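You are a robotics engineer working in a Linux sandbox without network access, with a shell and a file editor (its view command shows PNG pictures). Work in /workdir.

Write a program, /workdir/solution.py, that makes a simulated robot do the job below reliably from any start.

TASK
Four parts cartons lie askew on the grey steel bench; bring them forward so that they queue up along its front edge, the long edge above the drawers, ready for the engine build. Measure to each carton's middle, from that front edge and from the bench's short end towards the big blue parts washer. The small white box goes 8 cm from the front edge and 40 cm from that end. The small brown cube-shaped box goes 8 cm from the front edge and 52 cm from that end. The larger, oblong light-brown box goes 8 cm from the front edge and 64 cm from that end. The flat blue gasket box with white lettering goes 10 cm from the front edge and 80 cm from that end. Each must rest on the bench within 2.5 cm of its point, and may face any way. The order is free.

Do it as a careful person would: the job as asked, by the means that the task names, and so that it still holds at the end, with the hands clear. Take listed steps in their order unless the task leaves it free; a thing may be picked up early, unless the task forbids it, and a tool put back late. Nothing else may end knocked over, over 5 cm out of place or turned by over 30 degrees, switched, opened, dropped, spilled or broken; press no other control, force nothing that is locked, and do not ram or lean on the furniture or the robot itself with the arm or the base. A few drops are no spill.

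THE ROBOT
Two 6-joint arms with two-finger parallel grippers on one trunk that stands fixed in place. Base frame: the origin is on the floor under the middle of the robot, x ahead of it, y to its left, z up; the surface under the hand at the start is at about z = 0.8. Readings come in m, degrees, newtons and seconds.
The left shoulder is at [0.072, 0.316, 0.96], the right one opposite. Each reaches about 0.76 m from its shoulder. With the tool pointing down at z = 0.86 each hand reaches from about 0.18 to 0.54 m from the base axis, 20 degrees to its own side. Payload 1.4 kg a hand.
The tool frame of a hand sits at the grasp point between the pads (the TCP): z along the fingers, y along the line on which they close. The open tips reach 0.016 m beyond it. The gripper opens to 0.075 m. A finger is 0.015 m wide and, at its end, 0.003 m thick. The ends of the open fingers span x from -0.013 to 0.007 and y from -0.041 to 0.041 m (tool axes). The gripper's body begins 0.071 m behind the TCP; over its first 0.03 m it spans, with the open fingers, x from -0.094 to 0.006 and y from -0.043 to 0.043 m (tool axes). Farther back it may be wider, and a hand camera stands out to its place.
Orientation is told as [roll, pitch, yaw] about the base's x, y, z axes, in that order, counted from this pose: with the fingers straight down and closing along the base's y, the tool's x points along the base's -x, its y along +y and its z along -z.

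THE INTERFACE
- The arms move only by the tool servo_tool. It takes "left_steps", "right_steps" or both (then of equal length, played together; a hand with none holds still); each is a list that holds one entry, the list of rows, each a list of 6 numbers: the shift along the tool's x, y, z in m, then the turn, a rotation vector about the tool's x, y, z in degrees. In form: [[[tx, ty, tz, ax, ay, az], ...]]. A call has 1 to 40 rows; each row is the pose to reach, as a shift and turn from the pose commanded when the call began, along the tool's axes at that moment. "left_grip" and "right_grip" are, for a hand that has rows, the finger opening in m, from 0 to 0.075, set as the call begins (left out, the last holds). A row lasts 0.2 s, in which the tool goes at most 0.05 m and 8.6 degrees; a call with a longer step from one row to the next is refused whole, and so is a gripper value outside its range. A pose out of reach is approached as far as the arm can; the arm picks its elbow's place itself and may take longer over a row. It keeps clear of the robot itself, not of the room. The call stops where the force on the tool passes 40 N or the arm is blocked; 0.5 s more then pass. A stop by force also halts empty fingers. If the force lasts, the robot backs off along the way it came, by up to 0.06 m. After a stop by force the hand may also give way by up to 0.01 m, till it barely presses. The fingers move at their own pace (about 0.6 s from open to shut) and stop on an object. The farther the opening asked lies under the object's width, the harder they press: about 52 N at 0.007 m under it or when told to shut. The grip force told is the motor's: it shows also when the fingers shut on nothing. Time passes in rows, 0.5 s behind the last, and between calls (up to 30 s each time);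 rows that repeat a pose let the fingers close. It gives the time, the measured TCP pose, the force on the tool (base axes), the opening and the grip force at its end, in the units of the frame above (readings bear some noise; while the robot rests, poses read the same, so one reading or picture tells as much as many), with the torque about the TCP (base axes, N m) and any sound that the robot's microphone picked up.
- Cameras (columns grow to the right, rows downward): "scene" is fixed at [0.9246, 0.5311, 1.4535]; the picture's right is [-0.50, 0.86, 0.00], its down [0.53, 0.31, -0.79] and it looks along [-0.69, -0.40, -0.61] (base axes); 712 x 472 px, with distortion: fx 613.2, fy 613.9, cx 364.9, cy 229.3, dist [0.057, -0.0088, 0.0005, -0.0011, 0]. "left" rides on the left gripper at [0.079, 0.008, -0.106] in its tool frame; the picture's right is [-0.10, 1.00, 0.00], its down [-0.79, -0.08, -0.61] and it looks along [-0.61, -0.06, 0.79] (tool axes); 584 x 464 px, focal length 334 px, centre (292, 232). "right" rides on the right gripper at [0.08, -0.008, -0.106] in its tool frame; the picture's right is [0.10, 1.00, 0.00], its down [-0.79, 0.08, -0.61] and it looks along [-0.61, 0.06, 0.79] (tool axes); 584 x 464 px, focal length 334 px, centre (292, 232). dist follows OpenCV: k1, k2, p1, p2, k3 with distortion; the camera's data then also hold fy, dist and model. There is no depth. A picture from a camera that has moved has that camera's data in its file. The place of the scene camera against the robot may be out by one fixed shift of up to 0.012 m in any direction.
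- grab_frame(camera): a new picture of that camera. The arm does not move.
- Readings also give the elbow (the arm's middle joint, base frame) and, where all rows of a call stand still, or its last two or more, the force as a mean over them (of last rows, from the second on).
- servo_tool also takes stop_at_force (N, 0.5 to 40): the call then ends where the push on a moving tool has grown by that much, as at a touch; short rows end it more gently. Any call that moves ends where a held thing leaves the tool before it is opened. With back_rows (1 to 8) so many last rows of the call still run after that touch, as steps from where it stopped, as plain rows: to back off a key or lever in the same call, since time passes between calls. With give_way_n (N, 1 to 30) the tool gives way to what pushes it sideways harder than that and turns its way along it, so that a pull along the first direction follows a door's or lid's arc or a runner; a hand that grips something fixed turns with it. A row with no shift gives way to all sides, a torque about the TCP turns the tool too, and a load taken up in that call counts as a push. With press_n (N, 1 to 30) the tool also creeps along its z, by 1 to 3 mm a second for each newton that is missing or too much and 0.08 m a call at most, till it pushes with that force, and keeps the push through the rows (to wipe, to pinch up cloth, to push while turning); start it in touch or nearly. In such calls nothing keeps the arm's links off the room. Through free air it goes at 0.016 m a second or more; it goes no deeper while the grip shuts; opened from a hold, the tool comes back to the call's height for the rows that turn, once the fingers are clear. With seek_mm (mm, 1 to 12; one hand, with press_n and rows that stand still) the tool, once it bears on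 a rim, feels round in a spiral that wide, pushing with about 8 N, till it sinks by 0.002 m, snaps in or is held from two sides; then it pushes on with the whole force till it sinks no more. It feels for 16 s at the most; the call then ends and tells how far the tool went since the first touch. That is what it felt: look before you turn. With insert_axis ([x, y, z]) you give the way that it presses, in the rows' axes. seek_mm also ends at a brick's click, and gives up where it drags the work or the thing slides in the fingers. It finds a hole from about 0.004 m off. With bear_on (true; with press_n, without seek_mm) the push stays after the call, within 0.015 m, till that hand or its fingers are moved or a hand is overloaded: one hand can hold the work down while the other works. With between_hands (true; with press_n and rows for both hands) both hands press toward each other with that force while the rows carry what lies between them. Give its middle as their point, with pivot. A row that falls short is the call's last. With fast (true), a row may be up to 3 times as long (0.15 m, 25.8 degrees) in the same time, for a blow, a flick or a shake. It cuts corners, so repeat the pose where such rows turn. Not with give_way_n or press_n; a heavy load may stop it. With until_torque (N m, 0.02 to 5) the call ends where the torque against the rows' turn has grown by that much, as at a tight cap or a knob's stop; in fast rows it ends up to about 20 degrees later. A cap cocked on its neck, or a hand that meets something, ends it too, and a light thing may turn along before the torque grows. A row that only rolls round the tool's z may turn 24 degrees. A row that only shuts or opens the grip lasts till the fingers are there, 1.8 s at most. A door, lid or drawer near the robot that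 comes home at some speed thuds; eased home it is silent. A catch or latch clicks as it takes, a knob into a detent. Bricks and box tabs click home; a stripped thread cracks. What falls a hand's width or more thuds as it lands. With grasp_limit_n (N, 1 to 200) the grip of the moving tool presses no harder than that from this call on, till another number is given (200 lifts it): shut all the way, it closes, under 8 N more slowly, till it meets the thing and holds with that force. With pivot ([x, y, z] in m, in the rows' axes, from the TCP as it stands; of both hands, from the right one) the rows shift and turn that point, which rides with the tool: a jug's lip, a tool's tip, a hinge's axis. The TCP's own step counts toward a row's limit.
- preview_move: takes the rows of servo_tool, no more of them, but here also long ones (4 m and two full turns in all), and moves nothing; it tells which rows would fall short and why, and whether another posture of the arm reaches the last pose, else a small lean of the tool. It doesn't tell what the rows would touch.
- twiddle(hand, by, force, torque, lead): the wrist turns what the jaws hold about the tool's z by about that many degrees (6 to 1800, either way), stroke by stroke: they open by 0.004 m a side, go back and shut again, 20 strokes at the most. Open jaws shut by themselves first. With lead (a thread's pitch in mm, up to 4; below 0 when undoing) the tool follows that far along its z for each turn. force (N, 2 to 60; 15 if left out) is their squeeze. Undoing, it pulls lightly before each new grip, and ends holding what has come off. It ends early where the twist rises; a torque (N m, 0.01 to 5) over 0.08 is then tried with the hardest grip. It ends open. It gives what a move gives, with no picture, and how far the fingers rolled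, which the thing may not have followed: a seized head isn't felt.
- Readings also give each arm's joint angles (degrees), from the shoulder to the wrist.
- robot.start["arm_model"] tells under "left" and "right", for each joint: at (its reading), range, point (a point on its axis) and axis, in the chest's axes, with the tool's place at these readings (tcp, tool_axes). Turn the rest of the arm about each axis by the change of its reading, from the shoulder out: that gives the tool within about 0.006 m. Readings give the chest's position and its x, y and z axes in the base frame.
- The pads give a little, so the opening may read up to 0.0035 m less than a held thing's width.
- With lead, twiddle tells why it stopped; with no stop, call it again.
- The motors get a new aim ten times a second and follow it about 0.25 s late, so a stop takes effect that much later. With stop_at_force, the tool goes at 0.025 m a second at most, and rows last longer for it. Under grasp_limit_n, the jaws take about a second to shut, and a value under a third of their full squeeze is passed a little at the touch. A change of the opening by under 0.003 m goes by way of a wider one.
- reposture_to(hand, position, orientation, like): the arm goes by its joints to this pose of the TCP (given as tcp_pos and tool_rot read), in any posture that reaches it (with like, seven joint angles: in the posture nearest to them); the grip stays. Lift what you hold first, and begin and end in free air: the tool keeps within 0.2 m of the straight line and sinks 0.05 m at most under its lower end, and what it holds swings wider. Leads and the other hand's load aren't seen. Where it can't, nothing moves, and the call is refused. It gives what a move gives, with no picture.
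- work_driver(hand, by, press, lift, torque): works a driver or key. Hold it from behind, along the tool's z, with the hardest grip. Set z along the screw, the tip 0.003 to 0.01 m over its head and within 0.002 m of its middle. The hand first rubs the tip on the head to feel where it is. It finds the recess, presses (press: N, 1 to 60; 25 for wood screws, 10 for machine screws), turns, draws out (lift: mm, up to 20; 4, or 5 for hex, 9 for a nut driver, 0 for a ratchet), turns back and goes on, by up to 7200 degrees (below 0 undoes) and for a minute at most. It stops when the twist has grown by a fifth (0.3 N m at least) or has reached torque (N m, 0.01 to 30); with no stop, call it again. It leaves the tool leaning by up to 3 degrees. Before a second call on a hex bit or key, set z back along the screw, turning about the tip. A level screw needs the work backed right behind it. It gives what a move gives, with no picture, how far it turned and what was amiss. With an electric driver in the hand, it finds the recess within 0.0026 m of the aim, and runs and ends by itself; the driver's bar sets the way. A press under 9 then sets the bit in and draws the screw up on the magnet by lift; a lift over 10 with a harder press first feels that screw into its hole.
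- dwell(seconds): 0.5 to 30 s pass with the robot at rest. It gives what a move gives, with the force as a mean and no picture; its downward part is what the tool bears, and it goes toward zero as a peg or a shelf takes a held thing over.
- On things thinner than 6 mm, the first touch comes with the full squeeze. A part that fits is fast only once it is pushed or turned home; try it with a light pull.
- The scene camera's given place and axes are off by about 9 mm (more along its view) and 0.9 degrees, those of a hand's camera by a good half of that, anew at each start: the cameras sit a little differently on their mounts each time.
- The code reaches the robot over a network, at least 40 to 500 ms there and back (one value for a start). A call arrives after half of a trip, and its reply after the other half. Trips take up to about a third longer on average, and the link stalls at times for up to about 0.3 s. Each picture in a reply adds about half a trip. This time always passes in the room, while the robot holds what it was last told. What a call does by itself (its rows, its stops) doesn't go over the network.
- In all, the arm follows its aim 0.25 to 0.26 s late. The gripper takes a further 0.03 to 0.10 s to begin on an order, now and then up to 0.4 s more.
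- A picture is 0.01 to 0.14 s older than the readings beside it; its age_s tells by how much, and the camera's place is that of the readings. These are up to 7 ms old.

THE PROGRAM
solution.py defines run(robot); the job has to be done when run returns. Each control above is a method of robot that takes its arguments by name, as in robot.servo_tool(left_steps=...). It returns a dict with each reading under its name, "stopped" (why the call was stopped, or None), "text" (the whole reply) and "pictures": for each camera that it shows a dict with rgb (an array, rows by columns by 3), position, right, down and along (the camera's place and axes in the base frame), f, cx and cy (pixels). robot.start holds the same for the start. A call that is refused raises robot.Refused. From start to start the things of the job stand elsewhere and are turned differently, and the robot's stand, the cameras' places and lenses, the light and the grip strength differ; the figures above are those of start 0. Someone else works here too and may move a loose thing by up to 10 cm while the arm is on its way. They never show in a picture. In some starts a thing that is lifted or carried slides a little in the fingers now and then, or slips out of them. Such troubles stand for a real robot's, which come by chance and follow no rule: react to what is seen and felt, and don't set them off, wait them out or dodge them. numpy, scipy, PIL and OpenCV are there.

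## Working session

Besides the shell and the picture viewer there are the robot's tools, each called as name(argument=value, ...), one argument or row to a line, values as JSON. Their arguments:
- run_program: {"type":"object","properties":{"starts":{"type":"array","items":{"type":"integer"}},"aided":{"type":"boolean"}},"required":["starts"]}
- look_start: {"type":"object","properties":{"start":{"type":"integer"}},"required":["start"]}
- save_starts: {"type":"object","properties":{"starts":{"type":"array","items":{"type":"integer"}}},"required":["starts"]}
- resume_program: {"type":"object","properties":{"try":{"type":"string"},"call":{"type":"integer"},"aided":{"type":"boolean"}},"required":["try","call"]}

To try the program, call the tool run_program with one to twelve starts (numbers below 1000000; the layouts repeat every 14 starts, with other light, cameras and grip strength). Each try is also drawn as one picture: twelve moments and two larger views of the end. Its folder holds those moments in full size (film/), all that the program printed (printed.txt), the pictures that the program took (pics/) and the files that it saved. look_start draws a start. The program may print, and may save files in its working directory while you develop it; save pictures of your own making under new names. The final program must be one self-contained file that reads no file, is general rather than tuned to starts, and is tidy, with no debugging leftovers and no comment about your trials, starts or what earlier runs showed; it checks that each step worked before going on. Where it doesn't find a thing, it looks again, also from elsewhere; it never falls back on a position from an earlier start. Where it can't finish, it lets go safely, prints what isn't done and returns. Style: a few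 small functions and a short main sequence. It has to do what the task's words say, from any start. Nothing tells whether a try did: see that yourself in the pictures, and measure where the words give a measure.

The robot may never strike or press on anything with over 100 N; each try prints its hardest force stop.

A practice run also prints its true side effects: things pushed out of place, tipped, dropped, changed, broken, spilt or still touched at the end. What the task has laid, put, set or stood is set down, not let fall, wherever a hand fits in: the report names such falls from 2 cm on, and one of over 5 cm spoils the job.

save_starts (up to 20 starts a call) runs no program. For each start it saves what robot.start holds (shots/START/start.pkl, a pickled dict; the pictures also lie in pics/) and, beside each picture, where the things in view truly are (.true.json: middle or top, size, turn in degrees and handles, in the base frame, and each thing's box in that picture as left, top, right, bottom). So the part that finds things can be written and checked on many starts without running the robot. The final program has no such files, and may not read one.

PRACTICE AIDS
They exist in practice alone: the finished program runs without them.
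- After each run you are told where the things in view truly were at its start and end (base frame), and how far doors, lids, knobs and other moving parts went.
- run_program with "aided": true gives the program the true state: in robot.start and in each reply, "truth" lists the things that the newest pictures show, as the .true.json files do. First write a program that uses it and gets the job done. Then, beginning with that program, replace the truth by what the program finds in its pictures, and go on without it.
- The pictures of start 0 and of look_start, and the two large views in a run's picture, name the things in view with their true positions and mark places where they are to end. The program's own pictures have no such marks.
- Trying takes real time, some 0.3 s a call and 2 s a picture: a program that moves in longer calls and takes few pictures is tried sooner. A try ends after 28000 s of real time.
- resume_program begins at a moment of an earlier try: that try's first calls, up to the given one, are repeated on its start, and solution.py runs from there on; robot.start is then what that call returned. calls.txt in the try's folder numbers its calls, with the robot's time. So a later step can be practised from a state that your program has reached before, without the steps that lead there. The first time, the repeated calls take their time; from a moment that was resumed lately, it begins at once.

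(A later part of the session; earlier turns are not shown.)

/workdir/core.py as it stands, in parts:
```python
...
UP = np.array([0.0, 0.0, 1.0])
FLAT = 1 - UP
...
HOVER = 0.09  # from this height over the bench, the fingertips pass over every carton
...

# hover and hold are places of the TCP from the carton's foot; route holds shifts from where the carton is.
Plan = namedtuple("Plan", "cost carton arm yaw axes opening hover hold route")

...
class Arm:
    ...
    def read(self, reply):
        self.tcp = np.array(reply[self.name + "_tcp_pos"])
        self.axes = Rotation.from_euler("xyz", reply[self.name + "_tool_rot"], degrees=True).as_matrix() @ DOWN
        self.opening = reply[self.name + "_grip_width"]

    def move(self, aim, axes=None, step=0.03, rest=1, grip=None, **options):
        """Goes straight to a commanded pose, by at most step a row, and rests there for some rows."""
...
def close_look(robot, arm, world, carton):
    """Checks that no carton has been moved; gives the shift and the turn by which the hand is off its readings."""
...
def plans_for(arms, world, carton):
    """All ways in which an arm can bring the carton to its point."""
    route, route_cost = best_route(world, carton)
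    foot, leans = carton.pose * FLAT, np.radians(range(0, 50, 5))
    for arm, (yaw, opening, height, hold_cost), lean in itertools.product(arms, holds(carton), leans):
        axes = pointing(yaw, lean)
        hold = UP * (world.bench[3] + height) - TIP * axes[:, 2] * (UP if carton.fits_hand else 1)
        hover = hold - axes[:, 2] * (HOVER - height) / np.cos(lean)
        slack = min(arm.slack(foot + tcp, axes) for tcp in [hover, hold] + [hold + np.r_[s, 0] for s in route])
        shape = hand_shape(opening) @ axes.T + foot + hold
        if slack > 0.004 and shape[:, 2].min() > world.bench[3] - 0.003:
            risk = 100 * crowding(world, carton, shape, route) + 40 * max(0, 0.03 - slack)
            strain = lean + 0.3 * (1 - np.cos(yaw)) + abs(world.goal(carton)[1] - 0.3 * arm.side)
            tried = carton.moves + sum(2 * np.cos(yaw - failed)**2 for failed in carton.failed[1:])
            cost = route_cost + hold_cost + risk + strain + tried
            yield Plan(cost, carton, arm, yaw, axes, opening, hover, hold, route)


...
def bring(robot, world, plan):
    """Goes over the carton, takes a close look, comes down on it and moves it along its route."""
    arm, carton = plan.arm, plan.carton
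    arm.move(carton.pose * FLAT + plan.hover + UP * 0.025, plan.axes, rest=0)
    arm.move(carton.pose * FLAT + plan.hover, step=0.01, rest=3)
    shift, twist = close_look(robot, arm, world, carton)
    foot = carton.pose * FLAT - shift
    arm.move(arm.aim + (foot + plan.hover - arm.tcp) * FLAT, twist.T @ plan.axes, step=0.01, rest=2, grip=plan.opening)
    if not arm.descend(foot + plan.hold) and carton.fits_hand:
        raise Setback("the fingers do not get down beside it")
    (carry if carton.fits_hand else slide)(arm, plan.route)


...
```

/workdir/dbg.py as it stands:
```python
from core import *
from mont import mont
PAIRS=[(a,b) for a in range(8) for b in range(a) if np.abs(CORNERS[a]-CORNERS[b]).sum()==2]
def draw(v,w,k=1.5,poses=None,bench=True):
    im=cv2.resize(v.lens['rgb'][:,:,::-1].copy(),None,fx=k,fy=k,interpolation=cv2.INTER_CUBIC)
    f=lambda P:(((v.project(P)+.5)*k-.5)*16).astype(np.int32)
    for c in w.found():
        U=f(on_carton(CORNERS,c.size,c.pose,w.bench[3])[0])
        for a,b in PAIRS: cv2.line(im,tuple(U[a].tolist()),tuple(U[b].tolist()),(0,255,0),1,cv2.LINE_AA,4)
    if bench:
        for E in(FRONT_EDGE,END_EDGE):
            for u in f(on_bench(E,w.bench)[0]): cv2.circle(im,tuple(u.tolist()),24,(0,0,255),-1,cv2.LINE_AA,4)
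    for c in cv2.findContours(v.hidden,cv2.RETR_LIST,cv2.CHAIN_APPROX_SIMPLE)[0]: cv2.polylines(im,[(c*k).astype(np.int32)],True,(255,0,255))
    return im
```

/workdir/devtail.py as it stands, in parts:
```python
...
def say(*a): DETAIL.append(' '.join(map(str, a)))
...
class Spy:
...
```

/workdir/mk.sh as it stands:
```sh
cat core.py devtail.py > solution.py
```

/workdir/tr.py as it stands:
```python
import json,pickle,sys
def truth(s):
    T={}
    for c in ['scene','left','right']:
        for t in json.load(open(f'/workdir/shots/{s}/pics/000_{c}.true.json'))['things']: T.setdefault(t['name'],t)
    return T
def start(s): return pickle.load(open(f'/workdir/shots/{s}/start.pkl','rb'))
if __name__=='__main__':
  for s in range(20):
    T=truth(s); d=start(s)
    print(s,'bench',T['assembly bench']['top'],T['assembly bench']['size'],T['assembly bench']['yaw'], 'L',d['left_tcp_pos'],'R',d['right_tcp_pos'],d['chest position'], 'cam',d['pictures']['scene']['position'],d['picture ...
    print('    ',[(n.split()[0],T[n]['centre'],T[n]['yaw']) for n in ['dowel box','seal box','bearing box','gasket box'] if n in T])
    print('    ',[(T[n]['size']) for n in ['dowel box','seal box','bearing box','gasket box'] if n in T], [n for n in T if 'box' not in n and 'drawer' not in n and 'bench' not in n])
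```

```bash
cd /workdir && grep -n "hover\|HOVER" core_v1.py; sed -n 300,338p core.py; cat rp.py | head -60; cat t3.py | head -50
```

```text
63:Plan = namedtuple("Plan", "cost carton arm axes opening hover hold route")
612:        hover = tcp - axes[:, 2] * (carton.size[2] - height + 0.025) / np.cos(lean)
613:        slack = min(arm.slack(p, axes) for p in [hover, tcp] + [tcp + np.r_[shift, 0] for shift in route])
618:            yield Plan(cost, carton, arm, axes, opening, hover - carton.pose * [1, 1, 0], tcp - carton.pose * [1, 1, 0], route)
658:    hover = carton.pose * [1, 1, 0] + plan.hover
659:    arm.move(np.r_[hover[:2], max(hover[2] + 0.025, CLEAR)], plan.axes, rest=0)
660:    arm.move(hover, step=0.01, rest=3)
663:    arm.move(arm.aim + (target + plan.hover - plan.hold - arm.tcp) * [1, 1, 0], axes, step=0.01, rest=2, grip=plan.opening)
            cv2.fillConvexPoly(depth, cv2.convexHull(corners.astype(np.int32)), float(length(other.pose[:2] - eye)))
        return lambda uv, places: pixels(depth, uv) > length(places[..., :2] - eye) - 0.04

    def in_sight(self, view, points):
        """Which of the points on the known edges no carton hides from the camera."""
        places = np.vstack([np.tile(c.pose, (len(EDGES), 1)) for c in self.found()] + [points[-len(self.rim):]])
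        turned = [facing(EDGES, c.size, c.pose, self.bench[3], view.eye()) for c in self.found()]
        free = self.uncovered(view)(view.project(points), places)
        return np.concatenate(turned + [np.ones(len(self.rim), bool)]) & free

    def register(self, view):
        """Sets a hand's picture against the known edges; gives how well they then agree."""
        points, along = self.edges(self.state())
        near = (np.abs(view.project(points) / view.hidden.shape[::-1] - 0.5) < 0.65).all(1)
        near &= self.in_sight(view, points)
        if near.sum() < 10:
            return 0
        view.align(points[near], along[near])
        return view.mean_support(points[near], along[near], 1)

    def adjust(self, views, bench_spread, carton_spread):
        """Fits the bench, the cartons and the cameras to the edges in all these pictures at once."""
        def misfits(x):
            moved, errors = self.edges(x[:count])[0], x[count:].reshape(-1, 6)
            return np.concatenate([m(moved[s], e) for m, s, e in zip(matches, sights, errors)])

        count, prior = len(self.state()), np.r_[self.state(), np.zeros(6 * len(views))]
        spread = np.concatenate([bench_spread] + [carton_spread] * len(self.found()) + [v.spread for v in views])
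        for reach in (4, 3, 2):
            points, along = self.edges(self.state())
            sights = [self.in_sight(v, points) for v in views]
            matches = [v.match(points[s], along[s], reach) for v, s in zip(views, sights)]
            best = solve(misfits, np.concatenate([self.state()] + [v.error for v in views]), prior, spread)
            self.bench = best[:4]
            for carton, pose in zip(self.found(), best[4:count].reshape(-1, 3)):
                carton.pose = pose
            for view, error in zip(views, best[count:].reshape(-1, 6)):
                view.error = error

"""offline replay helpers"""
import pickle,sys,glob
import core
from dbg import *
N={"blue gasket box": "gasket box", "light-brown box": "bearing box", "brown cube": "seal box", "white box": "dowel box"}
class Replay:
    def __init__(s,d):
        s.log=pickle.load(open(d+'/log.pkl','rb')); s.start=s.log[0][2]; s.k=0; s.truth={}
        s.note(s.start)
    def note(s,r): s.truth.update({t['name']:t for t in r.get('truth') or []})
    def nxt(s,kind):
        s.k+=1
        assert s.log[s.k][0]==kind,(s.k,kind)
        s.note(s.log[s.k][2]); return s.log[s.k][2]
    def grab_frame(s,**k): return s.nxt('grab_frame')
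    def servo_tool(s,**k): return s.nxt('servo_tool')
    def frames(s):
        """(index, camera, picture, last readings, truth)"""
        now=s.start; T={t['name']:t for t in s.start.get('truth') or []}
        for i,(kind,k,r) in enumerate(s.log):
            if kind=='servo_tool': now=r
            if kind=='grab_frame':
                T={**T,**{t['name']:t for t in r.get('truth') or []}}
                yield i,k['camera'],r['pictures'][k['camera']],now,T
def mkview(cam,pic,now):
    v=View(pic)
    if cam!='scene':
        class R: start=now
        a=Arm(R,cam); v.mount_on(a.tcp,a.axes)
    return v
def true_world(T):
    w=World(); b=T['assembly bench']['top']; w.bench=np.array([b[0]-.36,b[1]+.66,0,.8]); w.rim=np.vstack([FRONT_EDGE,END_EDGE])
    for c in w.cartons: t=T[N[c.name]]; c.pose=np.r_[t['centre'][:2],np.radians(t['yaw'])]
    return w
def mm(v): return np.round(np.asarray(v)*1000).astype(int).tolist()
def do_survey(d):
    r=Replay(d); F=list(r.frames())[:6]; views=[mkview(*f[1:4]) for f in F]; w=World()
    class A: name='left'; side=1; move=park=lambda *a,**k:None; it=iter(views[1:]); view=lambda s:next(s.it)
    a=A(); core.scene_view=lambda *a:views[0]
    core.survey(None,[a,a],w,0)
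    return w,views,true_world(F[0][4])
def errs(w,tw):
    return [mm(c.pose[:2]-w.goal(c)-t.pose[:2]+tw.goal(t)) if c.pose is not None else None for c,t in zip(w.cartons,tw.cartons)]
def job(d):
    try: w,views,tw=do_survey(d)
    except Setback as e: return d,str(e)
    return d,'bench',mm(w.bench-tw.bench),'rel',errs(w,tw)
if __name__=='__main__':
    if sys.argv[1]=='show':
        w,views,tw=do_survey(sys.argv[2]); print(mm(w.bench-tw.bench),errs(w,tw),[mm(v.error) for v in views])
        cv2.imwrite('v/m.png',mont([draw(v,w,1) for v in views],3))
    else:
        from multiprocessing import Pool
        with Pool(2) as P:
            for r in P.imap(job,sys.argv[1:]): print(*r)
from core import *
import tr,time,sys
from multiprocessing import Pool
N={"blue gasket box": "gasket box", "light-brown box": "bearing box", "brown cube": "seal box", "white box": "dowel box"}
class R: pass
def job(a):
    s,seed=a
    r=R(); r.start=tr.start(s); arms=[Arm(r,n) for n in SIDE]; T=tr.truth(s); w=World()
    b=T['assembly bench']['top']; w.bench=np.array([b[0]-.36,b[1]+.66,0,.8])
    for c in w.cartons: t=T[N[c.name]]; c.pose=np.r_[t['centre'][:2],np.radians(t['yaw'])]
    g=np.random.default_rng(seed*100+s); note=''
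    if seed:
        c=w.cartons[g.integers(4)]; p=c.pose.copy()
        while 1:
            an=g.uniform(0,7); c.pose=p+[.1*np.cos(an),.1*np.sin(an),g.normal()*.2]
            if crowding(w,c,on_carton(np.vstack([CORNERS,EDGES]),c.size,c.pose,.81)[0],[np.zeros(2)])<.02 and c.pose[0]>w.bench[0]+.06: break
        note=f'{c.name[:7]}@{c.pose[:2].round(2)}'
    out=[]; t0=time.time()
    for k in range(4):
        ps=[p for c in w.found() if w.off_by(c)>AIM for p in plans_for(arms,w,c)]
        if not ps: out.append('NONE'); break
        p=min(ps,key=lambda p:p.cost); e=Rotation.from_matrix(p.axes@DOWN).as_euler('yzx',degrees=True).round()
        cr=crowding(w,p.carton,hand_shape(p.opening)@p.axes.T+p.hold+p.carton.pose*[1,1,0],p.route)
        out.append(f"{p.carton.name[:7]} {p.arm.name[0]} l{-e[0]:.0f} y{e[1]:.0f} c{p.cost:.1f} r{len(p.route)}:{best_route(w,p.carton)[1]:.1f} h{cr*100:.1f}")
        p.carton.pose[:2]=w.goal(p.carton)
    return s,note,out,round(time.time()-t0,1)
if __name__=='__main__':
  with Pool(2) as P:
    for r in P.imap(job,[(s,seed) for seed in map(int,sys.argv[1:]) for s in range(14)]): print(r[0],r[1],' | '.join(r[2]),r[3])
```

```bash
cd /workdir && cp core.py core_v2.py && python - <<'E'
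s=open('core.py').read()
def rep(a,b):
    global s
    assert s.count(a)==1,a
    s=s.replace(a,b)
rep('''# hover and hold are places of the TCP from the carton's foot; route holds shifts from where the carton is.
Plan = namedtuple("Plan", "cost carton arm yaw axes opening hover hold route")''',
'''# high, low and hold are places of the TCP from the carton's foot; route holds shifts from where the carton is.
Plan = namedtuple("Plan", "cost carton arm yaw axes opening high low hold route")''')
rep('''        hover = hold - axes[:, 2] * (HOVER - height) / np.cos(lean)
        slack = min(arm.slack(foot + tcp, axes) for tcp in [hover, hold] + [hold + np.r_[s, 0] for s in route])
''','''        high, low = (hold - axes[:, 2] * (h - height) / np.cos(lean) for h in (HOVER, carton.size[2] + 0.023))
        slack = min(arm.slack(foot + tcp, axes) for tcp in [high, hold] + [hold + np.r_[s, 0] for s in route])
''')
rep("yield Plan(cost, carton, arm, yaw, axes, opening, hover, hold, route)","yield Plan(cost, carton, arm, yaw, axes, opening, high, low, hold, route)")
rep('''    """Goes over the carton, takes a close look, comes down on it and moves it along its route."""
    arm, carton = plan.arm, plan.carton
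    arm.move(carton.pose * FLAT + plan.hover + UP * 0.025, plan.axes, rest=0)
    arm.move(carton.pose * FLAT + plan.hover, step=0.01, rest=3)
    shift, twist = close_look(robot, arm, world, carton)
    foot = carton.pose * FLAT - shift
    arm.move(arm.aim + (foot + plan.hover - arm.tcp) * FLAT, twist.T @ plan.axes, step=0.01, rest=2, grip=plan.opening)
''','''    """Comes down on the carton, with two close looks on the way, and moves it along its route."""
    arm, carton = plan.arm, plan.carton
    foot, axes = carton.pose * FLAT, plan.axes
    arm.move(foot + plan.high + UP * 0.025, axes, rest=0)
    for hover in (plan.high, plan.low):
        arm.move(foot + hover, axes, step=0.01, rest=3)
        shift, twist = close_look(robot, arm, world, carton)
        foot, axes = carton.pose * FLAT - shift, twist.T @ plan.axes
    arm.move(arm.aim + (foot + plan.low - arm.tcp) * FLAT, axes, step=0.01, rest=2, grip=plan.opening)
''')
open('core.py','w').write(s)
E
sh mk.sh; python -c "import solution"; grep -n hover core.py
```

```text
697:    for hover in (plan.high, plan.low):
698:        arm.move(foot + hover, axes, step=0.01, rest=3)
```

run_program(
  starts=[26,18,19,20,21,22,24,25],
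  aided=true,
)

```text
start 26: the program ran to its end; ended at 222 s after 121 calls; force stops 0; side effects: none; picture: runs/014_start26/film.png
truly, at the start (base frame, m): dowel box middle [0.549, 0.412, 0.812], turned -139.0 degrees; assembly bench top [0.71, 0.04, 0.8], turned -90.0 degrees; seal box middle [0.553, 0.199, 0.834], turned -103.0 degrees; bearing box middle [0.54, 0.046, 0.827], turned -70.0 degrees; gasket box middle [0.479, -0.397, 0.815], turned -110.0 degrees; gasket drawer middle [0.541, 0.325, 0.682], slid to 0.0 (shut 0.0, open 0.36); paste brush middle [0.67, 0.262, 0.805], turned -85.0 degrees; torque setting grip middle [0.657, -0.149, 0.815], turned to 200.0 degrees (shut 0.0, open 300.0)
truly, at the end (base frame, m): dowel box middle [0.434, 0.304, 0.812], turned -139.0 degrees; assembly bench top [0.71, 0.04, 0.8], turned -90.0 degrees; seal box middle [0.436, 0.181, 0.834], turned -103.0 degrees; bearing box middle [0.439, 0.062, 0.827], turned -48.0 degrees; gasket box middle [0.451, -0.101, 0.815], turned -110.0 degrees
truly, parts that move: gasket drawer slides from 0 (shut) to 360 (open) mm: 0 at the start, 0 to 0 on the way, 0 at the end; torque setting grip turns from 0 (shut) to 300 (open) degrees: 200 at the start, 200 to 200 on the way, 200 at the end; fastener drawer slides from 0 (shut) to 360 (open) mm: 0 at the start, 0 to 0 on the way, 0 at the end; tester reset button slides from 0 (shut) to 4 (open) mm: -0 at the start, -0 to -0 on the way, -0 at the end; number 1 connecting rod turns from -28 (shut) to 28 (open) degrees: 28 at the start, 28 to 28 on the way, 28 at the end
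Done: the blue gasket box was last seen 0.2 cm from its point
Done: the light-brown box was last seen 0.7 cm from its point
Done: the brown cube was last seen 0.4 cm from its point
Done: the white box was last seen 0.5 cm from its point

start 18: the program ran to its end; ended at 265 s after 129 calls; force stops 0; side effects: none; picture: runs/014_start18/film.png
truly, at the start (base frame, m): dowel box middle [0.515, 0.325, 0.812], turned 133.0 degrees; assembly bench top [0.66, -0.01, 0.8], turned -90.0 degrees; seal box middle [0.505, 0.107, 0.834], turned 83.0 degrees; bearing box middle [0.529, -0.024, 0.827], turned -70.0 degrees; gasket box middle [0.428, -0.361, 0.815], turned -110.0 degrees; torque setting grip middle [0.607, -0.199, 0.815], turned to 200.0 degrees (shut 0.0, open 300.0); paste brush middle [0.62, 0.212, 0.805], turned -85.0 degrees; gasket drawer middle [0.491, 0.275, 0.682], slid to 0.0 (shut 0.0, open 0.36); fastener drawer middle [0.491, -0.295, 0.682], slid to 0.0 (shut 0.0, open 0.36)
truly, at the end (base frame, m): dowel box middle [0.382, 0.248, 0.812], turned 133.0 degrees; assembly bench top [0.66, -0.01, 0.8], turned -90.0 degrees; seal box middle [0.387, 0.128, 0.834], turned 84.0 degrees; bearing box middle [0.388, 0.01, 0.827], turned -72.0 degrees; gasket box middle [0.4, -0.145, 0.815], turned -111.0 degrees
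truly, parts that move: torque setting grip turns from 0 (shut) to 300 (open) degrees: 200 at the start, 200 to 200 on the way, 200 at the end; gasket drawer slides from 0 (shut) to 360 (open) mm: 0 at the start, 0 to 0 on the way, 0 at the end; fastener drawer slides from 0 (shut) to 360 (open) mm: 0 at the start, 0 to 0 on the way, 0 at the end; tester reset button slides from 0 (shut) to 4 (open) mm: -0 at the start, -0 to -0 on the way, -0 at the end; number 2 connecting rod turns from -28 (shut) to 28 (open) degrees: 28 at the start, 28 to 28 on the way, 28 at the end; number 1 connecting rod turns from -28 (shut) to 28 (open) degrees: 28 at the start, 28 to 28 on the way, 28 at the end; tester needle turns from 0 (shut) to 240 (open) degrees: 0 at the start, 0 to 0 on the way, 0 at the end
While moving the blue gasket box: it is not where it was seen
Done: the blue gasket box was last seen 0.5 cm from its point
Done: the light-brown box was last seen 0.7 cm from its point
Done: the brown cube was last seen 0.6 cm from its point
Done: the white box was last seen 0.2 cm from its point

start 19: the program ran to its end; ended at 301 s after 137 calls; force stops 0; side effects: none; picture: runs/014_start19/film.png
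truly, at the start (base frame, m): dowel box middle [0.454, 0.261, 0.812], turned 46.0 degrees; assembly bench top [0.61, -0.01, 0.8], turned -90.0 degrees; seal box middle [0.477, 0.16, 0.834], turned 74.0 degrees; bearing box middle [0.455, 0.063, 0.827], turned -70.0 degrees; gasket box middle [0.372, -0.393, 0.815], turned -110.0 degrees; torque setting grip middle [0.557, -0.199, 0.815], turned to 200.0 degrees (shut 0.0, open 300.0); sponge middle [0.57, 0.51, 0.816]; fastener drawer middle [0.441, -0.295, 0.682], slid to 0.0 (shut 0.0, open 0.36); gasket drawer middle [0.441, 0.275, 0.682], slid to 0.0 (shut 0.0, open 0.36)
truly, at the end (base frame, m): dowel box middle [0.335, 0.249, 0.812], turned 46.0 degrees; assembly bench top [0.61, -0.01, 0.8], turned -90.0 degrees; seal box middle [0.334, 0.132, 0.834], turned 74.0 degrees; bearing box middle [0.337, 0.007, 0.827], turned -57.0 degrees; gasket box middle [0.353, -0.142, 0.815], turned -111.0 degrees
truly, parts that move: torque setting grip turns from 0 (shut) to 300 (open) degrees: 200 at the start, 200 to 200 on the way, 200 at the end; fastener drawer slides from 0 (shut) to 360 (open) mm: 0 at the start, 0 to 0 on the way, 0 at the end; gasket drawer slides from 0 (shut) to 360 (open) mm: 0 at the start, 0 to 0 on the way, 0 at the end; tester reset button slides from 0 (shut) to 4 (open) mm: -0 at the start, -0 to -0 on the way, -0 at the end; number 2 connecting rod turns from -28 (shut) to 28 (open) degrees: 28 at the start, 28 to 28 on the way, 28 at the end; number 1 connecting rod turns from -28 (shut) to 28 (open) degrees: 28 at the start, 28 to 28 on the way, 28 at the end
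While moving the blue gasket box: it is not where it was seen
Done: the blue gasket box was last seen 0.8 cm from its point
Done: the light-brown box was last seen 0.6 cm from its point
Done: the brown cube was last seen 0.4 cm from its point
Done: the white box was last seen 0.4 cm from its point

start 20: the program ran to its end; ended at 235 s after 125 calls; force stops 0; side effects: none; picture: runs/014_start20/film.png
truly, at the start (base frame, m): dowel box middle [0.567, 0.269, 0.812], turned 163.0 degrees; assembly bench top [0.71, -0.01, 0.8], turned -90.0 degrees; seal box middle [0.548, 0.175, 0.834], turned 44.0 degrees; bearing box middle [0.537, -0.048, 0.827], turned -70.0 degrees; gasket box middle [0.481, -0.362, 0.815], turned -110.0 degrees
truly, at the end (base frame, m): dowel box middle [0.435, 0.248, 0.812], turned 163.0 degrees; assembly bench top [0.71, -0.01, 0.8], turned -90.0 degrees; seal box middle [0.435, 0.131, 0.834], turned 46.0 degrees; bearing box middle [0.442, 0.006, 0.827], turned -76.0 degrees; gasket box middle [0.452, -0.157, 0.815], turned -109.0 degrees
truly, parts that move: gasket drawer slides from 0 (shut) to 360 (open) mm: 0 at the start, 0 to 0 on the way, 0 at the end; torque setting grip turns from 0 (shut) to 300 (open) degrees: 200 at the start, 200 to 200 on the way, 200 at the end; number 2 connecting rod turns from -28 (shut) to 28 (open) degrees: 28 at the start, 28 to 28 on the way, 28 at the end; fastener drawer slides from 0 (shut) to 360 (open) mm: 0 at the start, 0 to 0 on the way, 0 at the end; tester reset button slides from 0 (shut) to 4 (open) mm: -0 at the start, -0 to -0 on the way, -0 at the end
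While moving the brown cube: it is not where it was seen
Done: the blue gasket box was last seen 0.7 cm from its point
Done: the light-brown box was last seen 1.1 cm from its point
Done: the brown cube was last seen 0.4 cm from its point
Done: the white box was last seen 0.3 cm from its point

start 21: the program ran to its end; ended at 207 s after 116 calls; force stops 0; side effects: none; picture: runs/014_start21/film.png
truly, at the start (base frame, m): dowel box middle [0.486, 0.502, 0.812], turned 134.0 degrees; assembly bench top [0.61, 0.09, 0.8], turned -90.0 degrees; seal box middle [0.481, 0.255, 0.834], turned 127.0 degrees; bearing box middle [0.45, 0.151, 0.827], turned -70.0 degrees; gasket box middle [0.372, -0.167, 0.815], turned -110.0 degrees; torque wrench middle [0.553, -0.337, 0.818], turned 89.0 degrees; fastener drawer middle [0.441, -0.195, 0.682], slid to 0.0 (shut 0.0, open 0.36); socket middle [0.55, -0.49, 0.845], turned 89.0 degrees; breaker bar middle [0.625, -0.266, 0.818], turned 90.0 degrees; torque setting grip middle [0.557, -0.099, 0.815], turned to 200.0 degrees (shut 0.0, open 300.0); socket middle [0.625, -0.49, 0.844], turned 90.0 degrees; socket middle [0.695, -0.22, 0.82], turned -90.0 degrees; socket middle [0.695, -0.17, 0.82], turned -90.0 degrees; new valve lifter middle [0.685, -0.05, 0.824], turned -90.0 degrees; gasket drawer middle [0.441, 0.375, 0.682], slid to 0.0 (shut 0.0, open 0.36); sponge middle [0.57, 0.61, 0.816]
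truly, at the end (base frame, m): dowel box middle [0.335, 0.355, 0.812], turned 134.0 degrees; assembly bench top [0.61, 0.09, 0.8], turned -90.0 degrees; seal box middle [0.337, 0.232, 0.834], turned 126.0 degrees; bearing box middle [0.335, 0.11, 0.827], turned -66.0 degrees; gasket box middle [0.351, -0.049, 0.815], turned -110.0 degrees; socket middle [0.55, -0.49, 0.845], turned 89.0 degrees
truly, parts that move: fastener drawer slides from 0 (shut) to 360 (open) mm: 0 at the start, 0 to 0 on the way, 0 at the end; torque setting grip turns from 0 (shut) to 300 (open) degrees: 200 at the start, 200 to 200 on the way, 200 at the end; gasket drawer slides from 0 (shut) to 360 (open) mm: 0 at the start, 0 to 0 on the way, 0 at the end; number 2 connecting rod turns from -28 (shut) to 28 (open) degrees: 28 at the start, 28 to 28 on the way, 28 at the end
Done: the blue gasket box was last seen 0.2 cm from its point
Done: the light-brown box was last seen 0.4 cm from its point
Done: the brown cube was last seen 0.6 cm from its point
Done: the white box was last seen 0.7 cm from its point

start 22: the program ran to its end; ended at 231 s after 123 calls; force stops 0; side effects: none; picture: runs/014_start22/film.png
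truly, at the start (base frame, m): dowel box middle [0.526, 0.366, 0.812], turned 82.0 degrees; assembly bench top [0.66, 0.04, 0.8], turned -90.0 degrees; seal box middle [0.506, 0.24, 0.834], turned -21.0 degrees; bearing box middle [0.514, 0.139, 0.827], turned -70.0 degrees; gasket box middle [0.418, -0.263, 0.815], turned -110.0 degrees; torque setting grip middle [0.607, -0.149, 0.815], turned to 200.0 degrees (shut 0.0, open 300.0); sponge middle [0.62, 0.56, 0.816]
truly, at the end (base frame, m): dowel box middle [0.384, 0.299, 0.812], turned 82.0 degrees; assembly bench top [0.66, 0.04, 0.8], turned -90.0 degrees; seal box middle [0.383, 0.181, 0.834], turned -20.0 degrees; bearing box middle [0.382, 0.06, 0.827], turned -77.0 degrees; gasket box middle [0.401, -0.101, 0.815], turned -110.0 degrees
truly, parts that move: torque setting grip turns from 0 (shut) to 300 (open) degrees: 200 at the start, 200 to 200 on the way, 200 at the end; gasket drawer slides from 0 (shut) to 360 (open) mm: 0 at the start, 0 to 0 on the way, 0 at the end; fastener drawer slides from 0 (shut) to 360 (open) mm: 0 at the start, 0 to 0 on the way, 0 at the end; number 1 connecting rod turns from -28 (shut) to 28 (open) degrees: 28 at the start, 28 to 28 on the way, 28 at the end; number 2 connecting rod turns from -28 (shut) to 28 (open) degrees: 28 at the start, 28 to 28 on the way, 28 at the end
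While moving the light-brown box: the brown cube has been moved
Done: the blue gasket box was last seen 0.1 cm from its point
Done: the light-brown box was last seen 0.1 cm from its point
Done: the brown cube was last seen 0.3 cm from its point
Done: the white box was last seen 0.4 cm from its point

start 24: the program ran to its end; ended at 283 s after 144 calls; force stops 0; side effects: none; picture: runs/014_start24/film.png
truly, at the start (base frame, m): dowel box middle [0.538, 0.417, 0.812], turned -118.0 degrees; assembly bench top [0.66, 0.04, 0.8], turned -90.0 degrees; seal box middle [0.505, 0.205, 0.834], turned 133.0 degrees; bearing box middle [0.535, 0.099, 0.827], turned -70.0 degrees; gasket box middle [0.421, -0.334, 0.815], turned -110.0 degrees; torque setting grip middle [0.607, -0.149, 0.815], turned to 200.0 degrees (shut 0.0, open 300.0); fastener drawer middle [0.491, -0.245, 0.682], slid to 0.0 (shut 0.0, open 0.36); sponge middle [0.62, 0.56, 0.816]
truly, at the end (base frame, m): dowel box middle [0.384, 0.3, 0.812], turned -119.0 degrees; assembly bench top [0.66, 0.04, 0.8], turned -90.0 degrees; seal box middle [0.384, 0.18, 0.834], turned 133.0 degrees; bearing box middle [0.385, 0.06, 0.827], turned -52.0 degrees; gasket box middle [0.403, -0.1, 0.815], turned -110.0 degrees
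truly, parts that move: torque setting grip turns from 0 (shut) to 300 (open) degrees: 200 at the start, 200 to 200 on the way, 200 at the end; fastener drawer slides from 0 (shut) to 360 (open) mm: 0 at the start, 0 to 0 on the way, 0 at the end; gasket drawer slides from 0 (shut) to 360 (open) mm: 0 at the start, 0 to 0 on the way, 0 at the end; number 2 connecting rod turns from -28 (shut) to 28 (open) degrees: 28 at the start, 28 to 28 on the way, 28 at the end; number 1 connecting rod turns from -28 (shut) to 28 (open) degrees: 28 at the start, 28 to 28 on the way, 28 at the end
Done: the blue gasket box was last seen 0.3 cm from its point
Done: the light-brown box was last seen 0.4 cm from its point
Done: the brown cube was last seen 0.3 cm from its point
Done: the white box was last seen 0.3 cm from its point

start 25: the program ran to its end; ended at 264 s after 147 calls; force stops 0; side effects: none; picture: runs/014_start25/film.png
truly, at the start (base frame, m): dowel box middle [0.513, 0.419, 0.812], turned -107.0 degrees; assembly bench top [0.66, 0.04, 0.8], turned -90.0 degrees; seal box middle [0.537, 0.233, 0.834], turned -107.0 degrees; bearing box middle [0.532, 0.108, 0.827], turned -70.0 degrees; gasket box middle [0.435, -0.359, 0.815], turned -110.0 degrees; torque setting grip middle [0.607, -0.149, 0.815], turned to 200.0 degrees (shut 0.0, open 300.0); fastener drawer middle [0.491, -0.245, 0.682], slid to 0.0 (shut 0.0, open 0.36); sponge middle [0.62, 0.56, 0.816]
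truly, at the end (base frame, m): dowel box middle [0.382, 0.299, 0.812], turned -106.0 degrees; assembly bench top [0.66, 0.04, 0.8], turned -90.0 degrees; seal box middle [0.386, 0.177, 0.834], turned -107.0 degrees; bearing box middle [0.381, 0.056, 0.827], turned -56.0 degrees; gasket box middle [0.401, -0.101, 0.815], turned -109.0 degrees
truly, parts that move: torque setting grip turns from 0 (shut) to 300 (open) degrees: 200 at the start, 200 to 200 on the way, 200 at the end; fastener drawer slides from 0 (shut) to 360 (open) mm: 0 at the start, 0 to 0 on the way, 0 at the end; gasket drawer slides from 0 (shut) to 360 (open) mm: 0 at the start, 0 to 0 on the way, 0 at the end; tester reset button slides from 0 (shut) to 4 (open) mm: -0 at the start, -0 to -0 on the way, -0 at the end; number 1 connecting rod turns from -28 (shut) to 28 (open) degrees: 28 at the start, 28 to 28 on the way, 28 at the end
While moving the white box: it is not where it was seen
Done: the blue gasket box was last seen 0.2 cm from its point
Done: the light-brown box was last seen 0.2 cm from its point
Done: the brown cube was last seen 0.3 cm from its point
Done: the white box was last seen 0.2 cm from its point
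```

```bash
cd /workdir && export OMP_NUM_THREADS=1 OPENBLAS_NUM_THREADS=1; python audit.py runs/014_*; for d in runs/014_*; do echo $d $(grep '  hand' $d/detail.txt | awk '{print $2}' | tr '\n' ' '); done; for s in 18 19 22 24; do echo == $s; grep -v '^    ' runs/014_start$s/detail.txt | grep -v 'reg\|hand\|end' | cut -c1-140; done
```

```text
014_start18 plans 6 setb 1 sweeps 1 F 10 [(23, 'free', [('gasket ', 74)])] []
014_start19 plans 5 setb 1 sweeps 3 F 19 [(23, 'free', [('gasket ', 78)])] []
014_start20 plans 6 setb 1 sweeps 1 F 11 [(20, 'free', [('seal bo', 100)])] []
014_start21 plans 5 setb 0 sweeps 1 F 10 [] []
014_start22 plans 6 setb 1 sweeps 1 F 11 [(37, 'free', [('seal bo', 54)])] []
014_start24 plans 5 setb 0 sweeps 3 F 15 [] []
014_start25 plans 7 setb 1 sweeps 1 F 14 [(23, 'free', [('dowel b', 66)])] []
014_start26 plans 5 setb 0 sweeps 1 F 12 [] []
runs/014_start18 0.80 0.72 0.71 0.78 0.78 0.74 0.78 0.78 0.76 0.75 0.75
runs/014_start19 0.80 0.60 0.53 0.77 0.66 0.75 0.75 0.81 0.79
runs/014_start20 0.77 0.72 0.80 0.80 0.83 0.83 0.67 0.67 0.58 0.60
runs/014_start21 0.75 0.75 0.81 0.80 0.71 0.71 0.76 0.70 0.75 0.77
runs/014_start22 0.80 0.78 0.81 0.80 0.72 0.66 0.82 0.80 0.76 0.78
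runs/014_start24 0.79 0.77 0.82 0.80 0.75 0.71 0.81 0.81 0.81 0.81
runs/014_start25 0.72 0.79 0.77 0.75 0.75 0.82 0.82 0.77 0.77 0.68 0.65 0.79 0.79
runs/014_start26 0.70 0.74 0.76 0.78 0.69 0.63 0.80 0.80 0.76 0.75
== 18
SURVEY [ 3.030e-01  6.462e-01 -1.000e-04  7.967e-01] [8, 6, 13, 5, 19, 3]
LOOK [26,-211]/[28,-211] [148,-34]/[149,-34] [124,-23]/[125,-23] [134,76]/[135,75] sweeps 1 [0.53, 0.67, 0.77, 0.64]
PLAN blue gasket box right cost 0.35 lean 0.0 yaw -0.0 at [429, -365] route [[-26, 211]]
  SETBACK in close_look it is not where it was seen
LOOK [76,-266]/[78,-266] [148,-34]/[149,-34] [124,-23]/[125,-23] [134,76]/[135,75] sweeps 1 [0.72, 0.67, 0.77, 0.64]
PLAN white box left cost 0.45 lean 5.0 yaw 43.0 at [517, 322] route [[-134, -76]]
LOOK [76,-266]/[78,-266] [148,-34]/[149,-34] [124,-23]/[125,-23] [1,-2]/[2,-2] sweeps 1 [0.73, 0.67, 0.77, 0.68]
PLAN brown cube left cost 0.64 lean 15.0 yaw -6.0 at [507, 103] route [[-124, 23]]
LOOK [76,-266]/[78,-266] [148,-34]/[149,-34] [6,-1]/[7,-2] [1,-2]/[2,-2] sweeps 1 [0.72, 0.69, 0.68, 0.68]
PLAN light-brown box right cost 0.95 lean 25.0 yaw 15.0 at [531, -28] route [[-148, 34]]
LOOK [76,-266]/[78,-266] [25,8]/[26,7] [6,-2]/[7,-2] [1,-2]/[2,-2] sweeps 1 [0.73, 0.63, 0.68, 0.68]
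PLAN blue gasket box right cost 1.39 lean 0.0 yaw 30.0 at [479, -420] route [[-76, 266]]
LOOK [-2,5]/[0,5] [25,7]/[26,7] [6,-2]/[7,-2] [1,-2]/[2,-2] sweeps 1 [0.61, 0.64, 0.68, 0.67]
PLAN light-brown box left cost 1.84 lean 0.0 yaw 30.0 at [408, 13] route [[-25, -7]]
LOOK [-2,5]/[0,5] [7,0]/[8,0] [6,-2]/[7,-2] [1,-2]/[2,-2] sweeps 1 [0.6, 0.64, 0.68, 0.68]
== 19
SURVEY [ 0.2595  0.6475 -0.0067  0.799 ] [-6, -12, -6, -10, 3, 0]
LOOK [18,-244]/[22,-243] [125,52]/[125,53] [146,29]/[147,30] [123,11]/[124,11] sweeps 1 [0.74, 0.72, 0.5, 0.53]
PLAN blue gasket box right cost 0.35 lean 0.0 yaw -0.0 at [373, -397] route [[-18, 244]]
  SETBACK in close_look it is not where it was seen
LOOK [93,-222]/[96,-219] [125,52]/[125,53] [146,29]/[147,30] [123,11]/[124,11] sweeps 1 [0.75, 0.72, 0.5, 0.53]
PLAN white box left cost 0.60 lean 15.0 yaw -45.0 at [460, 258] route [[-123, -11]]
LOOK [93,-222]/[96,-219] [125,52]/[125,53] [146,29]/[147,30] [4,1]/[5,-1] sweeps 1 [0.75, 0.72, 0.53, 0.61]
PLAN light-brown box left cost 1.23 lean 0.0 yaw 60.0 at [460, 59] route [[-125, -52]]
LOOK [93,-222]/[96,-219] [5,-3]/[7,-3] [146,30]/[147,30] [4,0]/[5,-1] sweeps 1 [0.75, 0.75, 0.5, 0.61]
PLAN brown cube left cost 0.59 lean 0.0 yaw 74.0 at [482, 156] route [[-146, -30]]
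LOOK [93,-221]/[96,-219] [5,-3]/[7,-3] [3,3]/[4,2] [4,0]/[5,-1] sweeps 2 [0.74, 0.73, 0.79, 0.58]
PLAN blue gasket box right cost 2.80 lean 0.0 yaw -0.0 at [447, -374] route [[-93, 221]]
LOOK [1,8]/[3,8] [5,-3]/[7,-3] [3,3]/[4,2] [4,0]/[5,-1] sweeps 3 [0.77, 0.68, 0.78, 0.58]
== 22
SURVEY [0.299  0.7004 0.0032 0.7996] [9, -1, 3, -5, 11, 7]
LOOK [17,-164]/[18,-163] [133,80]/[134,79] [125,61]/[126,60] [145,67]/[146,66] sweeps 1 [0.71, 0.64, 0.61, 0.66]
PLAN blue gasket box right cost 0.40 lean 0.0 yaw -0.0 at [419, -263] route [[-17, 164]]
LOOK [-1,-1]/[1,-1] [133,80]/[134,79] [125,61]/[126,60] [145,67]/[146,66] sweeps 1 [0.77, 0.63, 0.59, 0.66]
PLAN light-brown box left cost 0.70 lean 15.0 yaw -0.0 at [514, 141] route [[-133, -80]]
  SETBACK in close_look the brown cube has been moved
LOOK [-1,-1]/[1,-1] [133,80]/[134,79] [98,108]/[99,107] [146,67]/[146,66] sweeps 1 [0.77, 0.65, 0.58, 0.6]
PLAN brown cube left cost 0.39 lean 0.0 yaw -20.0 at [478, 289] route [[-98, -108]]
LOOK [-1,-1]/[1,-1] [133,80]/[134,79] [2,2]/[3,1] [145,67]/[146,66] sweeps 1 [0.77, 0.64, 0.65, 0.66]
PLAN white box left cost 0.38 lean 10.0 yaw -8.0 at [526, 368] route [[-145, -67]]
LOOK [-1,-1]/[1,-1] [133,80]/[134,79] [2,2]/[3,1] [4,0]/[4,-1] sweeps 1 [0.76, 0.64, 0.64, 0.61]
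PLAN light-brown box left cost 1.70 lean 15.0 yaw -0.0 at [514, 141] route [[-133, -80]]
LOOK [-1,-1]/[1,-1] [20,5]/[20,3] [2,2]/[3,1] [4,0]/[4,-1] sweeps 1 [0.77, 0.66, 0.67, 0.63]
PLAN light-brown box left cost 2.44 lean 0.0 yaw -0.0 at [401, 65] route [[-20, -5]]
LOOK [-1,-1]/[1,-1] [1,1]/[2,0] [2,2]/[3,1] [4,0]/[4,-1] sweeps 1 [0.76, 0.68, 0.67, 0.62]
== 24
SURVEY [ 3.001e-01  7.014e-01 -3.000e-04  8.004e-01] [6, 0, -8, -2, -5, -5]
LOOK [20,-235]/[21,-234] [155,39]/[155,39] [125,25]/[125,25] [158,118]/[158,117] sweeps 2 [0.76, 0.65, 0.74, 0.67]
PLAN blue gasket box right cost 0.40 lean 0.0 yaw -0.0 at [420, -334] route [[-20, 235]]
LOOK [3,-1]/[3,0] [155,39]/[155,39] [125,25]/[125,25] [158,118]/[158,117] sweeps 3 [0.78, 0.64, 0.76, 0.67]
PLAN brown cube left cost 0.48 lean 5.0 yaw 42.0 at [505, 206] route [[-125, -25]]
LOOK [3,-1]/[3,0] [155,39]/[155,39] [3,1]/[4,0] [158,118]/[158,117] sweeps 3 [0.78, 0.64, 0.53, 0.67]
PLAN white box left cost 0.50 lean 15.0 yaw -29.0 at [538, 419] route [[-158, -118]]
LOOK [3,-1]/[3,0] [155,39]/[155,39] [3,1]/[4,0] [2,1]/[4,0] sweeps 3 [0.77, 0.64, 0.52, 0.7]
PLAN light-brown box left cost 0.81 lean 20.0 yaw -0.0 at [535, 100] route [[-155, -39]]
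LOOK [3,-1]/[3,0] [14,4]/[15,4] [3,1]/[4,0] [2,1]/[4,0] sweeps 3 [0.78, 0.64, 0.52, 0.7]
PLAN light-brown box left cost 2.63 lean 0.0 yaw -0.0 at [393, 66] route [[-14, -4]]
LOOK [3,-1]/[3,0] [4,0]/[5,0] [3,1]/[4,0] [2,1]/[4,0] sweeps 3 [0.78, 0.66, 0.52, 0.7]
```

```bash
cd /workdir && cat > devloss.py <<'E'

# ---- dev: let go of each small carton once in mid-carry
_servo = Spy.servo_tool
LOSS = dict(n=None, done=0)
def servo(self, **k):
    h = 'left' if 'left_steps' in k else 'right'
    if k.get('grasp_limit_n'):
        LOSS['done'] += 1
        LOSS['n'] = 0 if LOSS['done'] <= 2 else None
    elif LOSS['n'] is not None:
        LOSS['n'] += 1
        if LOSS['n'] == 2:
            LOSS['n'] = None
            k[h + '_grip'] = 0.075
            r = dict(_servo(self, **k)); r[h + '_grip_width'] = 0.0
            say('LOSS'); return r
    return _servo(self, **k)
Spy.servo_tool = servo
E
cat core.py devtail.py devloss.py > solution.py; python -c "import solution"
```

```text
(no output)
```

run_program(
  starts=[28,29],
  aided=true,
)

```text
start 28: the program ran to its end; ended at 324 s after 177 calls; force stops 0; side effects: none; picture: runs/015_start28/film.png
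truly, at the start (base frame, m): dowel box middle [0.459, 0.385, 0.812], turned 130.0 degrees; assembly bench top [0.61, 0.09, 0.8], turned -90.0 degrees; seal box middle [0.49, 0.274, 0.834], turned 130.0 degrees; bearing box middle [0.484, 0.097, 0.827], turned -70.0 degrees; gasket box middle [0.39, -0.182, 0.815], turned -110.0 degrees; torque setting grip middle [0.557, -0.099, 0.815], turned to 200.0 degrees (shut 0.0, open 300.0); fastener drawer middle [0.441, -0.195, 0.682], slid to 0.0 (shut 0.0, open 0.36); sponge middle [0.57, 0.61, 0.816]; gasket drawer middle [0.441, 0.375, 0.682], slid to 0.0 (shut 0.0, open 0.36)
truly, at the end (base frame, m): dowel box middle [0.331, 0.347, 0.812], turned 124.0 degrees; assembly bench top [0.61, 0.09, 0.8], turned -90.0 degrees; seal box middle [0.332, 0.229, 0.834], turned 121.0 degrees; bearing box middle [0.338, 0.122, 0.827], turned -48.0 degrees; gasket box middle [0.351, -0.045, 0.815], turned -110.0 degrees; socket middle [0.55, -0.49, 0.845], turned 89.0 degrees
truly, parts that move: torque setting grip turns from 0 (shut) to 300 (open) degrees: 200 at the start, 200 to 200 on the way, 200 at the end; fastener drawer slides from 0 (shut) to 360 (open) mm: 0 at the start, 0 to 0 on the way, 0 at the end; gasket drawer slides from 0 (shut) to 360 (open) mm: 0 at the start, 0 to 0 on the way, 0 at the end; number 2 connecting rod turns from -28 (shut) to 28 (open) degrees: 28 at the start, 28 to 28 on the way, 28 at the end; number 1 connecting rod turns from -28 (shut) to 28 (open) degrees: 28 at the start, 28 to 28 on the way, 28 at the end
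While moving the white box: it is not in the fingers
While moving the brown cube: it is not in the fingers
While moving the white box: it is not where it was seen
Done: the blue gasket box was last seen 0.1 cm from its point
Done: the light-brown box was last seen 1.0 cm from its point
Done: the brown cube was last seen 0.4 cm from its point
Done: the white box was last seen 0.4 cm from its point

start 29: the program ran to its end; ended at 506 s after 251 calls; force stops 0; side effects: none; picture: runs/015_start29/film.png
truly, at the start (base frame, m): dowel box middle [0.511, 0.245, 0.812], turned 91.0 degrees; assembly bench top [0.66, -0.01, 0.8], turned -90.0 degrees; seal box middle [0.503, 0.151, 0.834], turned -2.0 degrees; bearing box middle [0.522, -0.056, 0.827], turned -70.0 degrees; gasket box middle [0.436, -0.373, 0.815], turned -110.0 degrees; torque setting grip middle [0.607, -0.199, 0.815], turned to 200.0 degrees (shut 0.0, open 300.0); fastener drawer middle [0.491, -0.295, 0.682], slid to 0.0 (shut 0.0, open 0.36); sponge middle [0.62, 0.51, 0.816]
truly, at the end (base frame, m): dowel box middle [0.384, 0.249, 0.812], turned 93.0 degrees; assembly bench top [0.66, -0.01, 0.8], turned -90.0 degrees; seal box middle [0.383, 0.132, 0.834], turned -1.0 degrees; bearing box middle [0.389, 0.007, 0.827], turned -81.0 degrees; gasket box middle [0.401, -0.151, 0.815], turned -109.0 degrees
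truly, parts that move: torque setting grip turns from 0 (shut) to 300 (open) degrees: 200 at the start, 200 to 200 on the way, 200 at the end; fastener drawer slides from 0 (shut) to 360 (open) mm: 0 at the start, 0 to 0 on the way, 0 at the end; gasket drawer slides from 0 (shut) to 360 (open) mm: 0 at the start, 0 to 0 on the way, 0 at the end; number 2 connecting rod turns from -28 (shut) to 28 (open) degrees: 28 at the start, 28 to 28 on the way, 28 at the end; number 1 connecting rod turns from -28 (shut) to 28 (open) degrees: 28 at the start, 28 to 28 on the way, 28 at the end; tester reset button slides from 0 (shut) to 4 (open) mm: -0 at the start, -0 to -0 on the way, -0 at the end
While moving the brown cube: it is not in the fingers
solution.py:802: RuntimeWarning: invalid value encountered in arccos
  e = np.degrees([-np.arccos(-p.axes[2, 2]), np.arctan2(-p.axes[0, 1], p.axes[1, 1])]).round()
While moving the white box: it is not in the fingers
While moving the white box: stopped in row 6 (left hand): the held thing left the tool; the commanded pose is now the measured one
Done: the blue gasket box was last seen 0.1 cm from its point
Done: the light-brown box was last seen 0.8 cm from its point
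Done: the brown cube was last seen 0.3 cm from its point
Done: the white box was last seen 0.2 cm from its point
```

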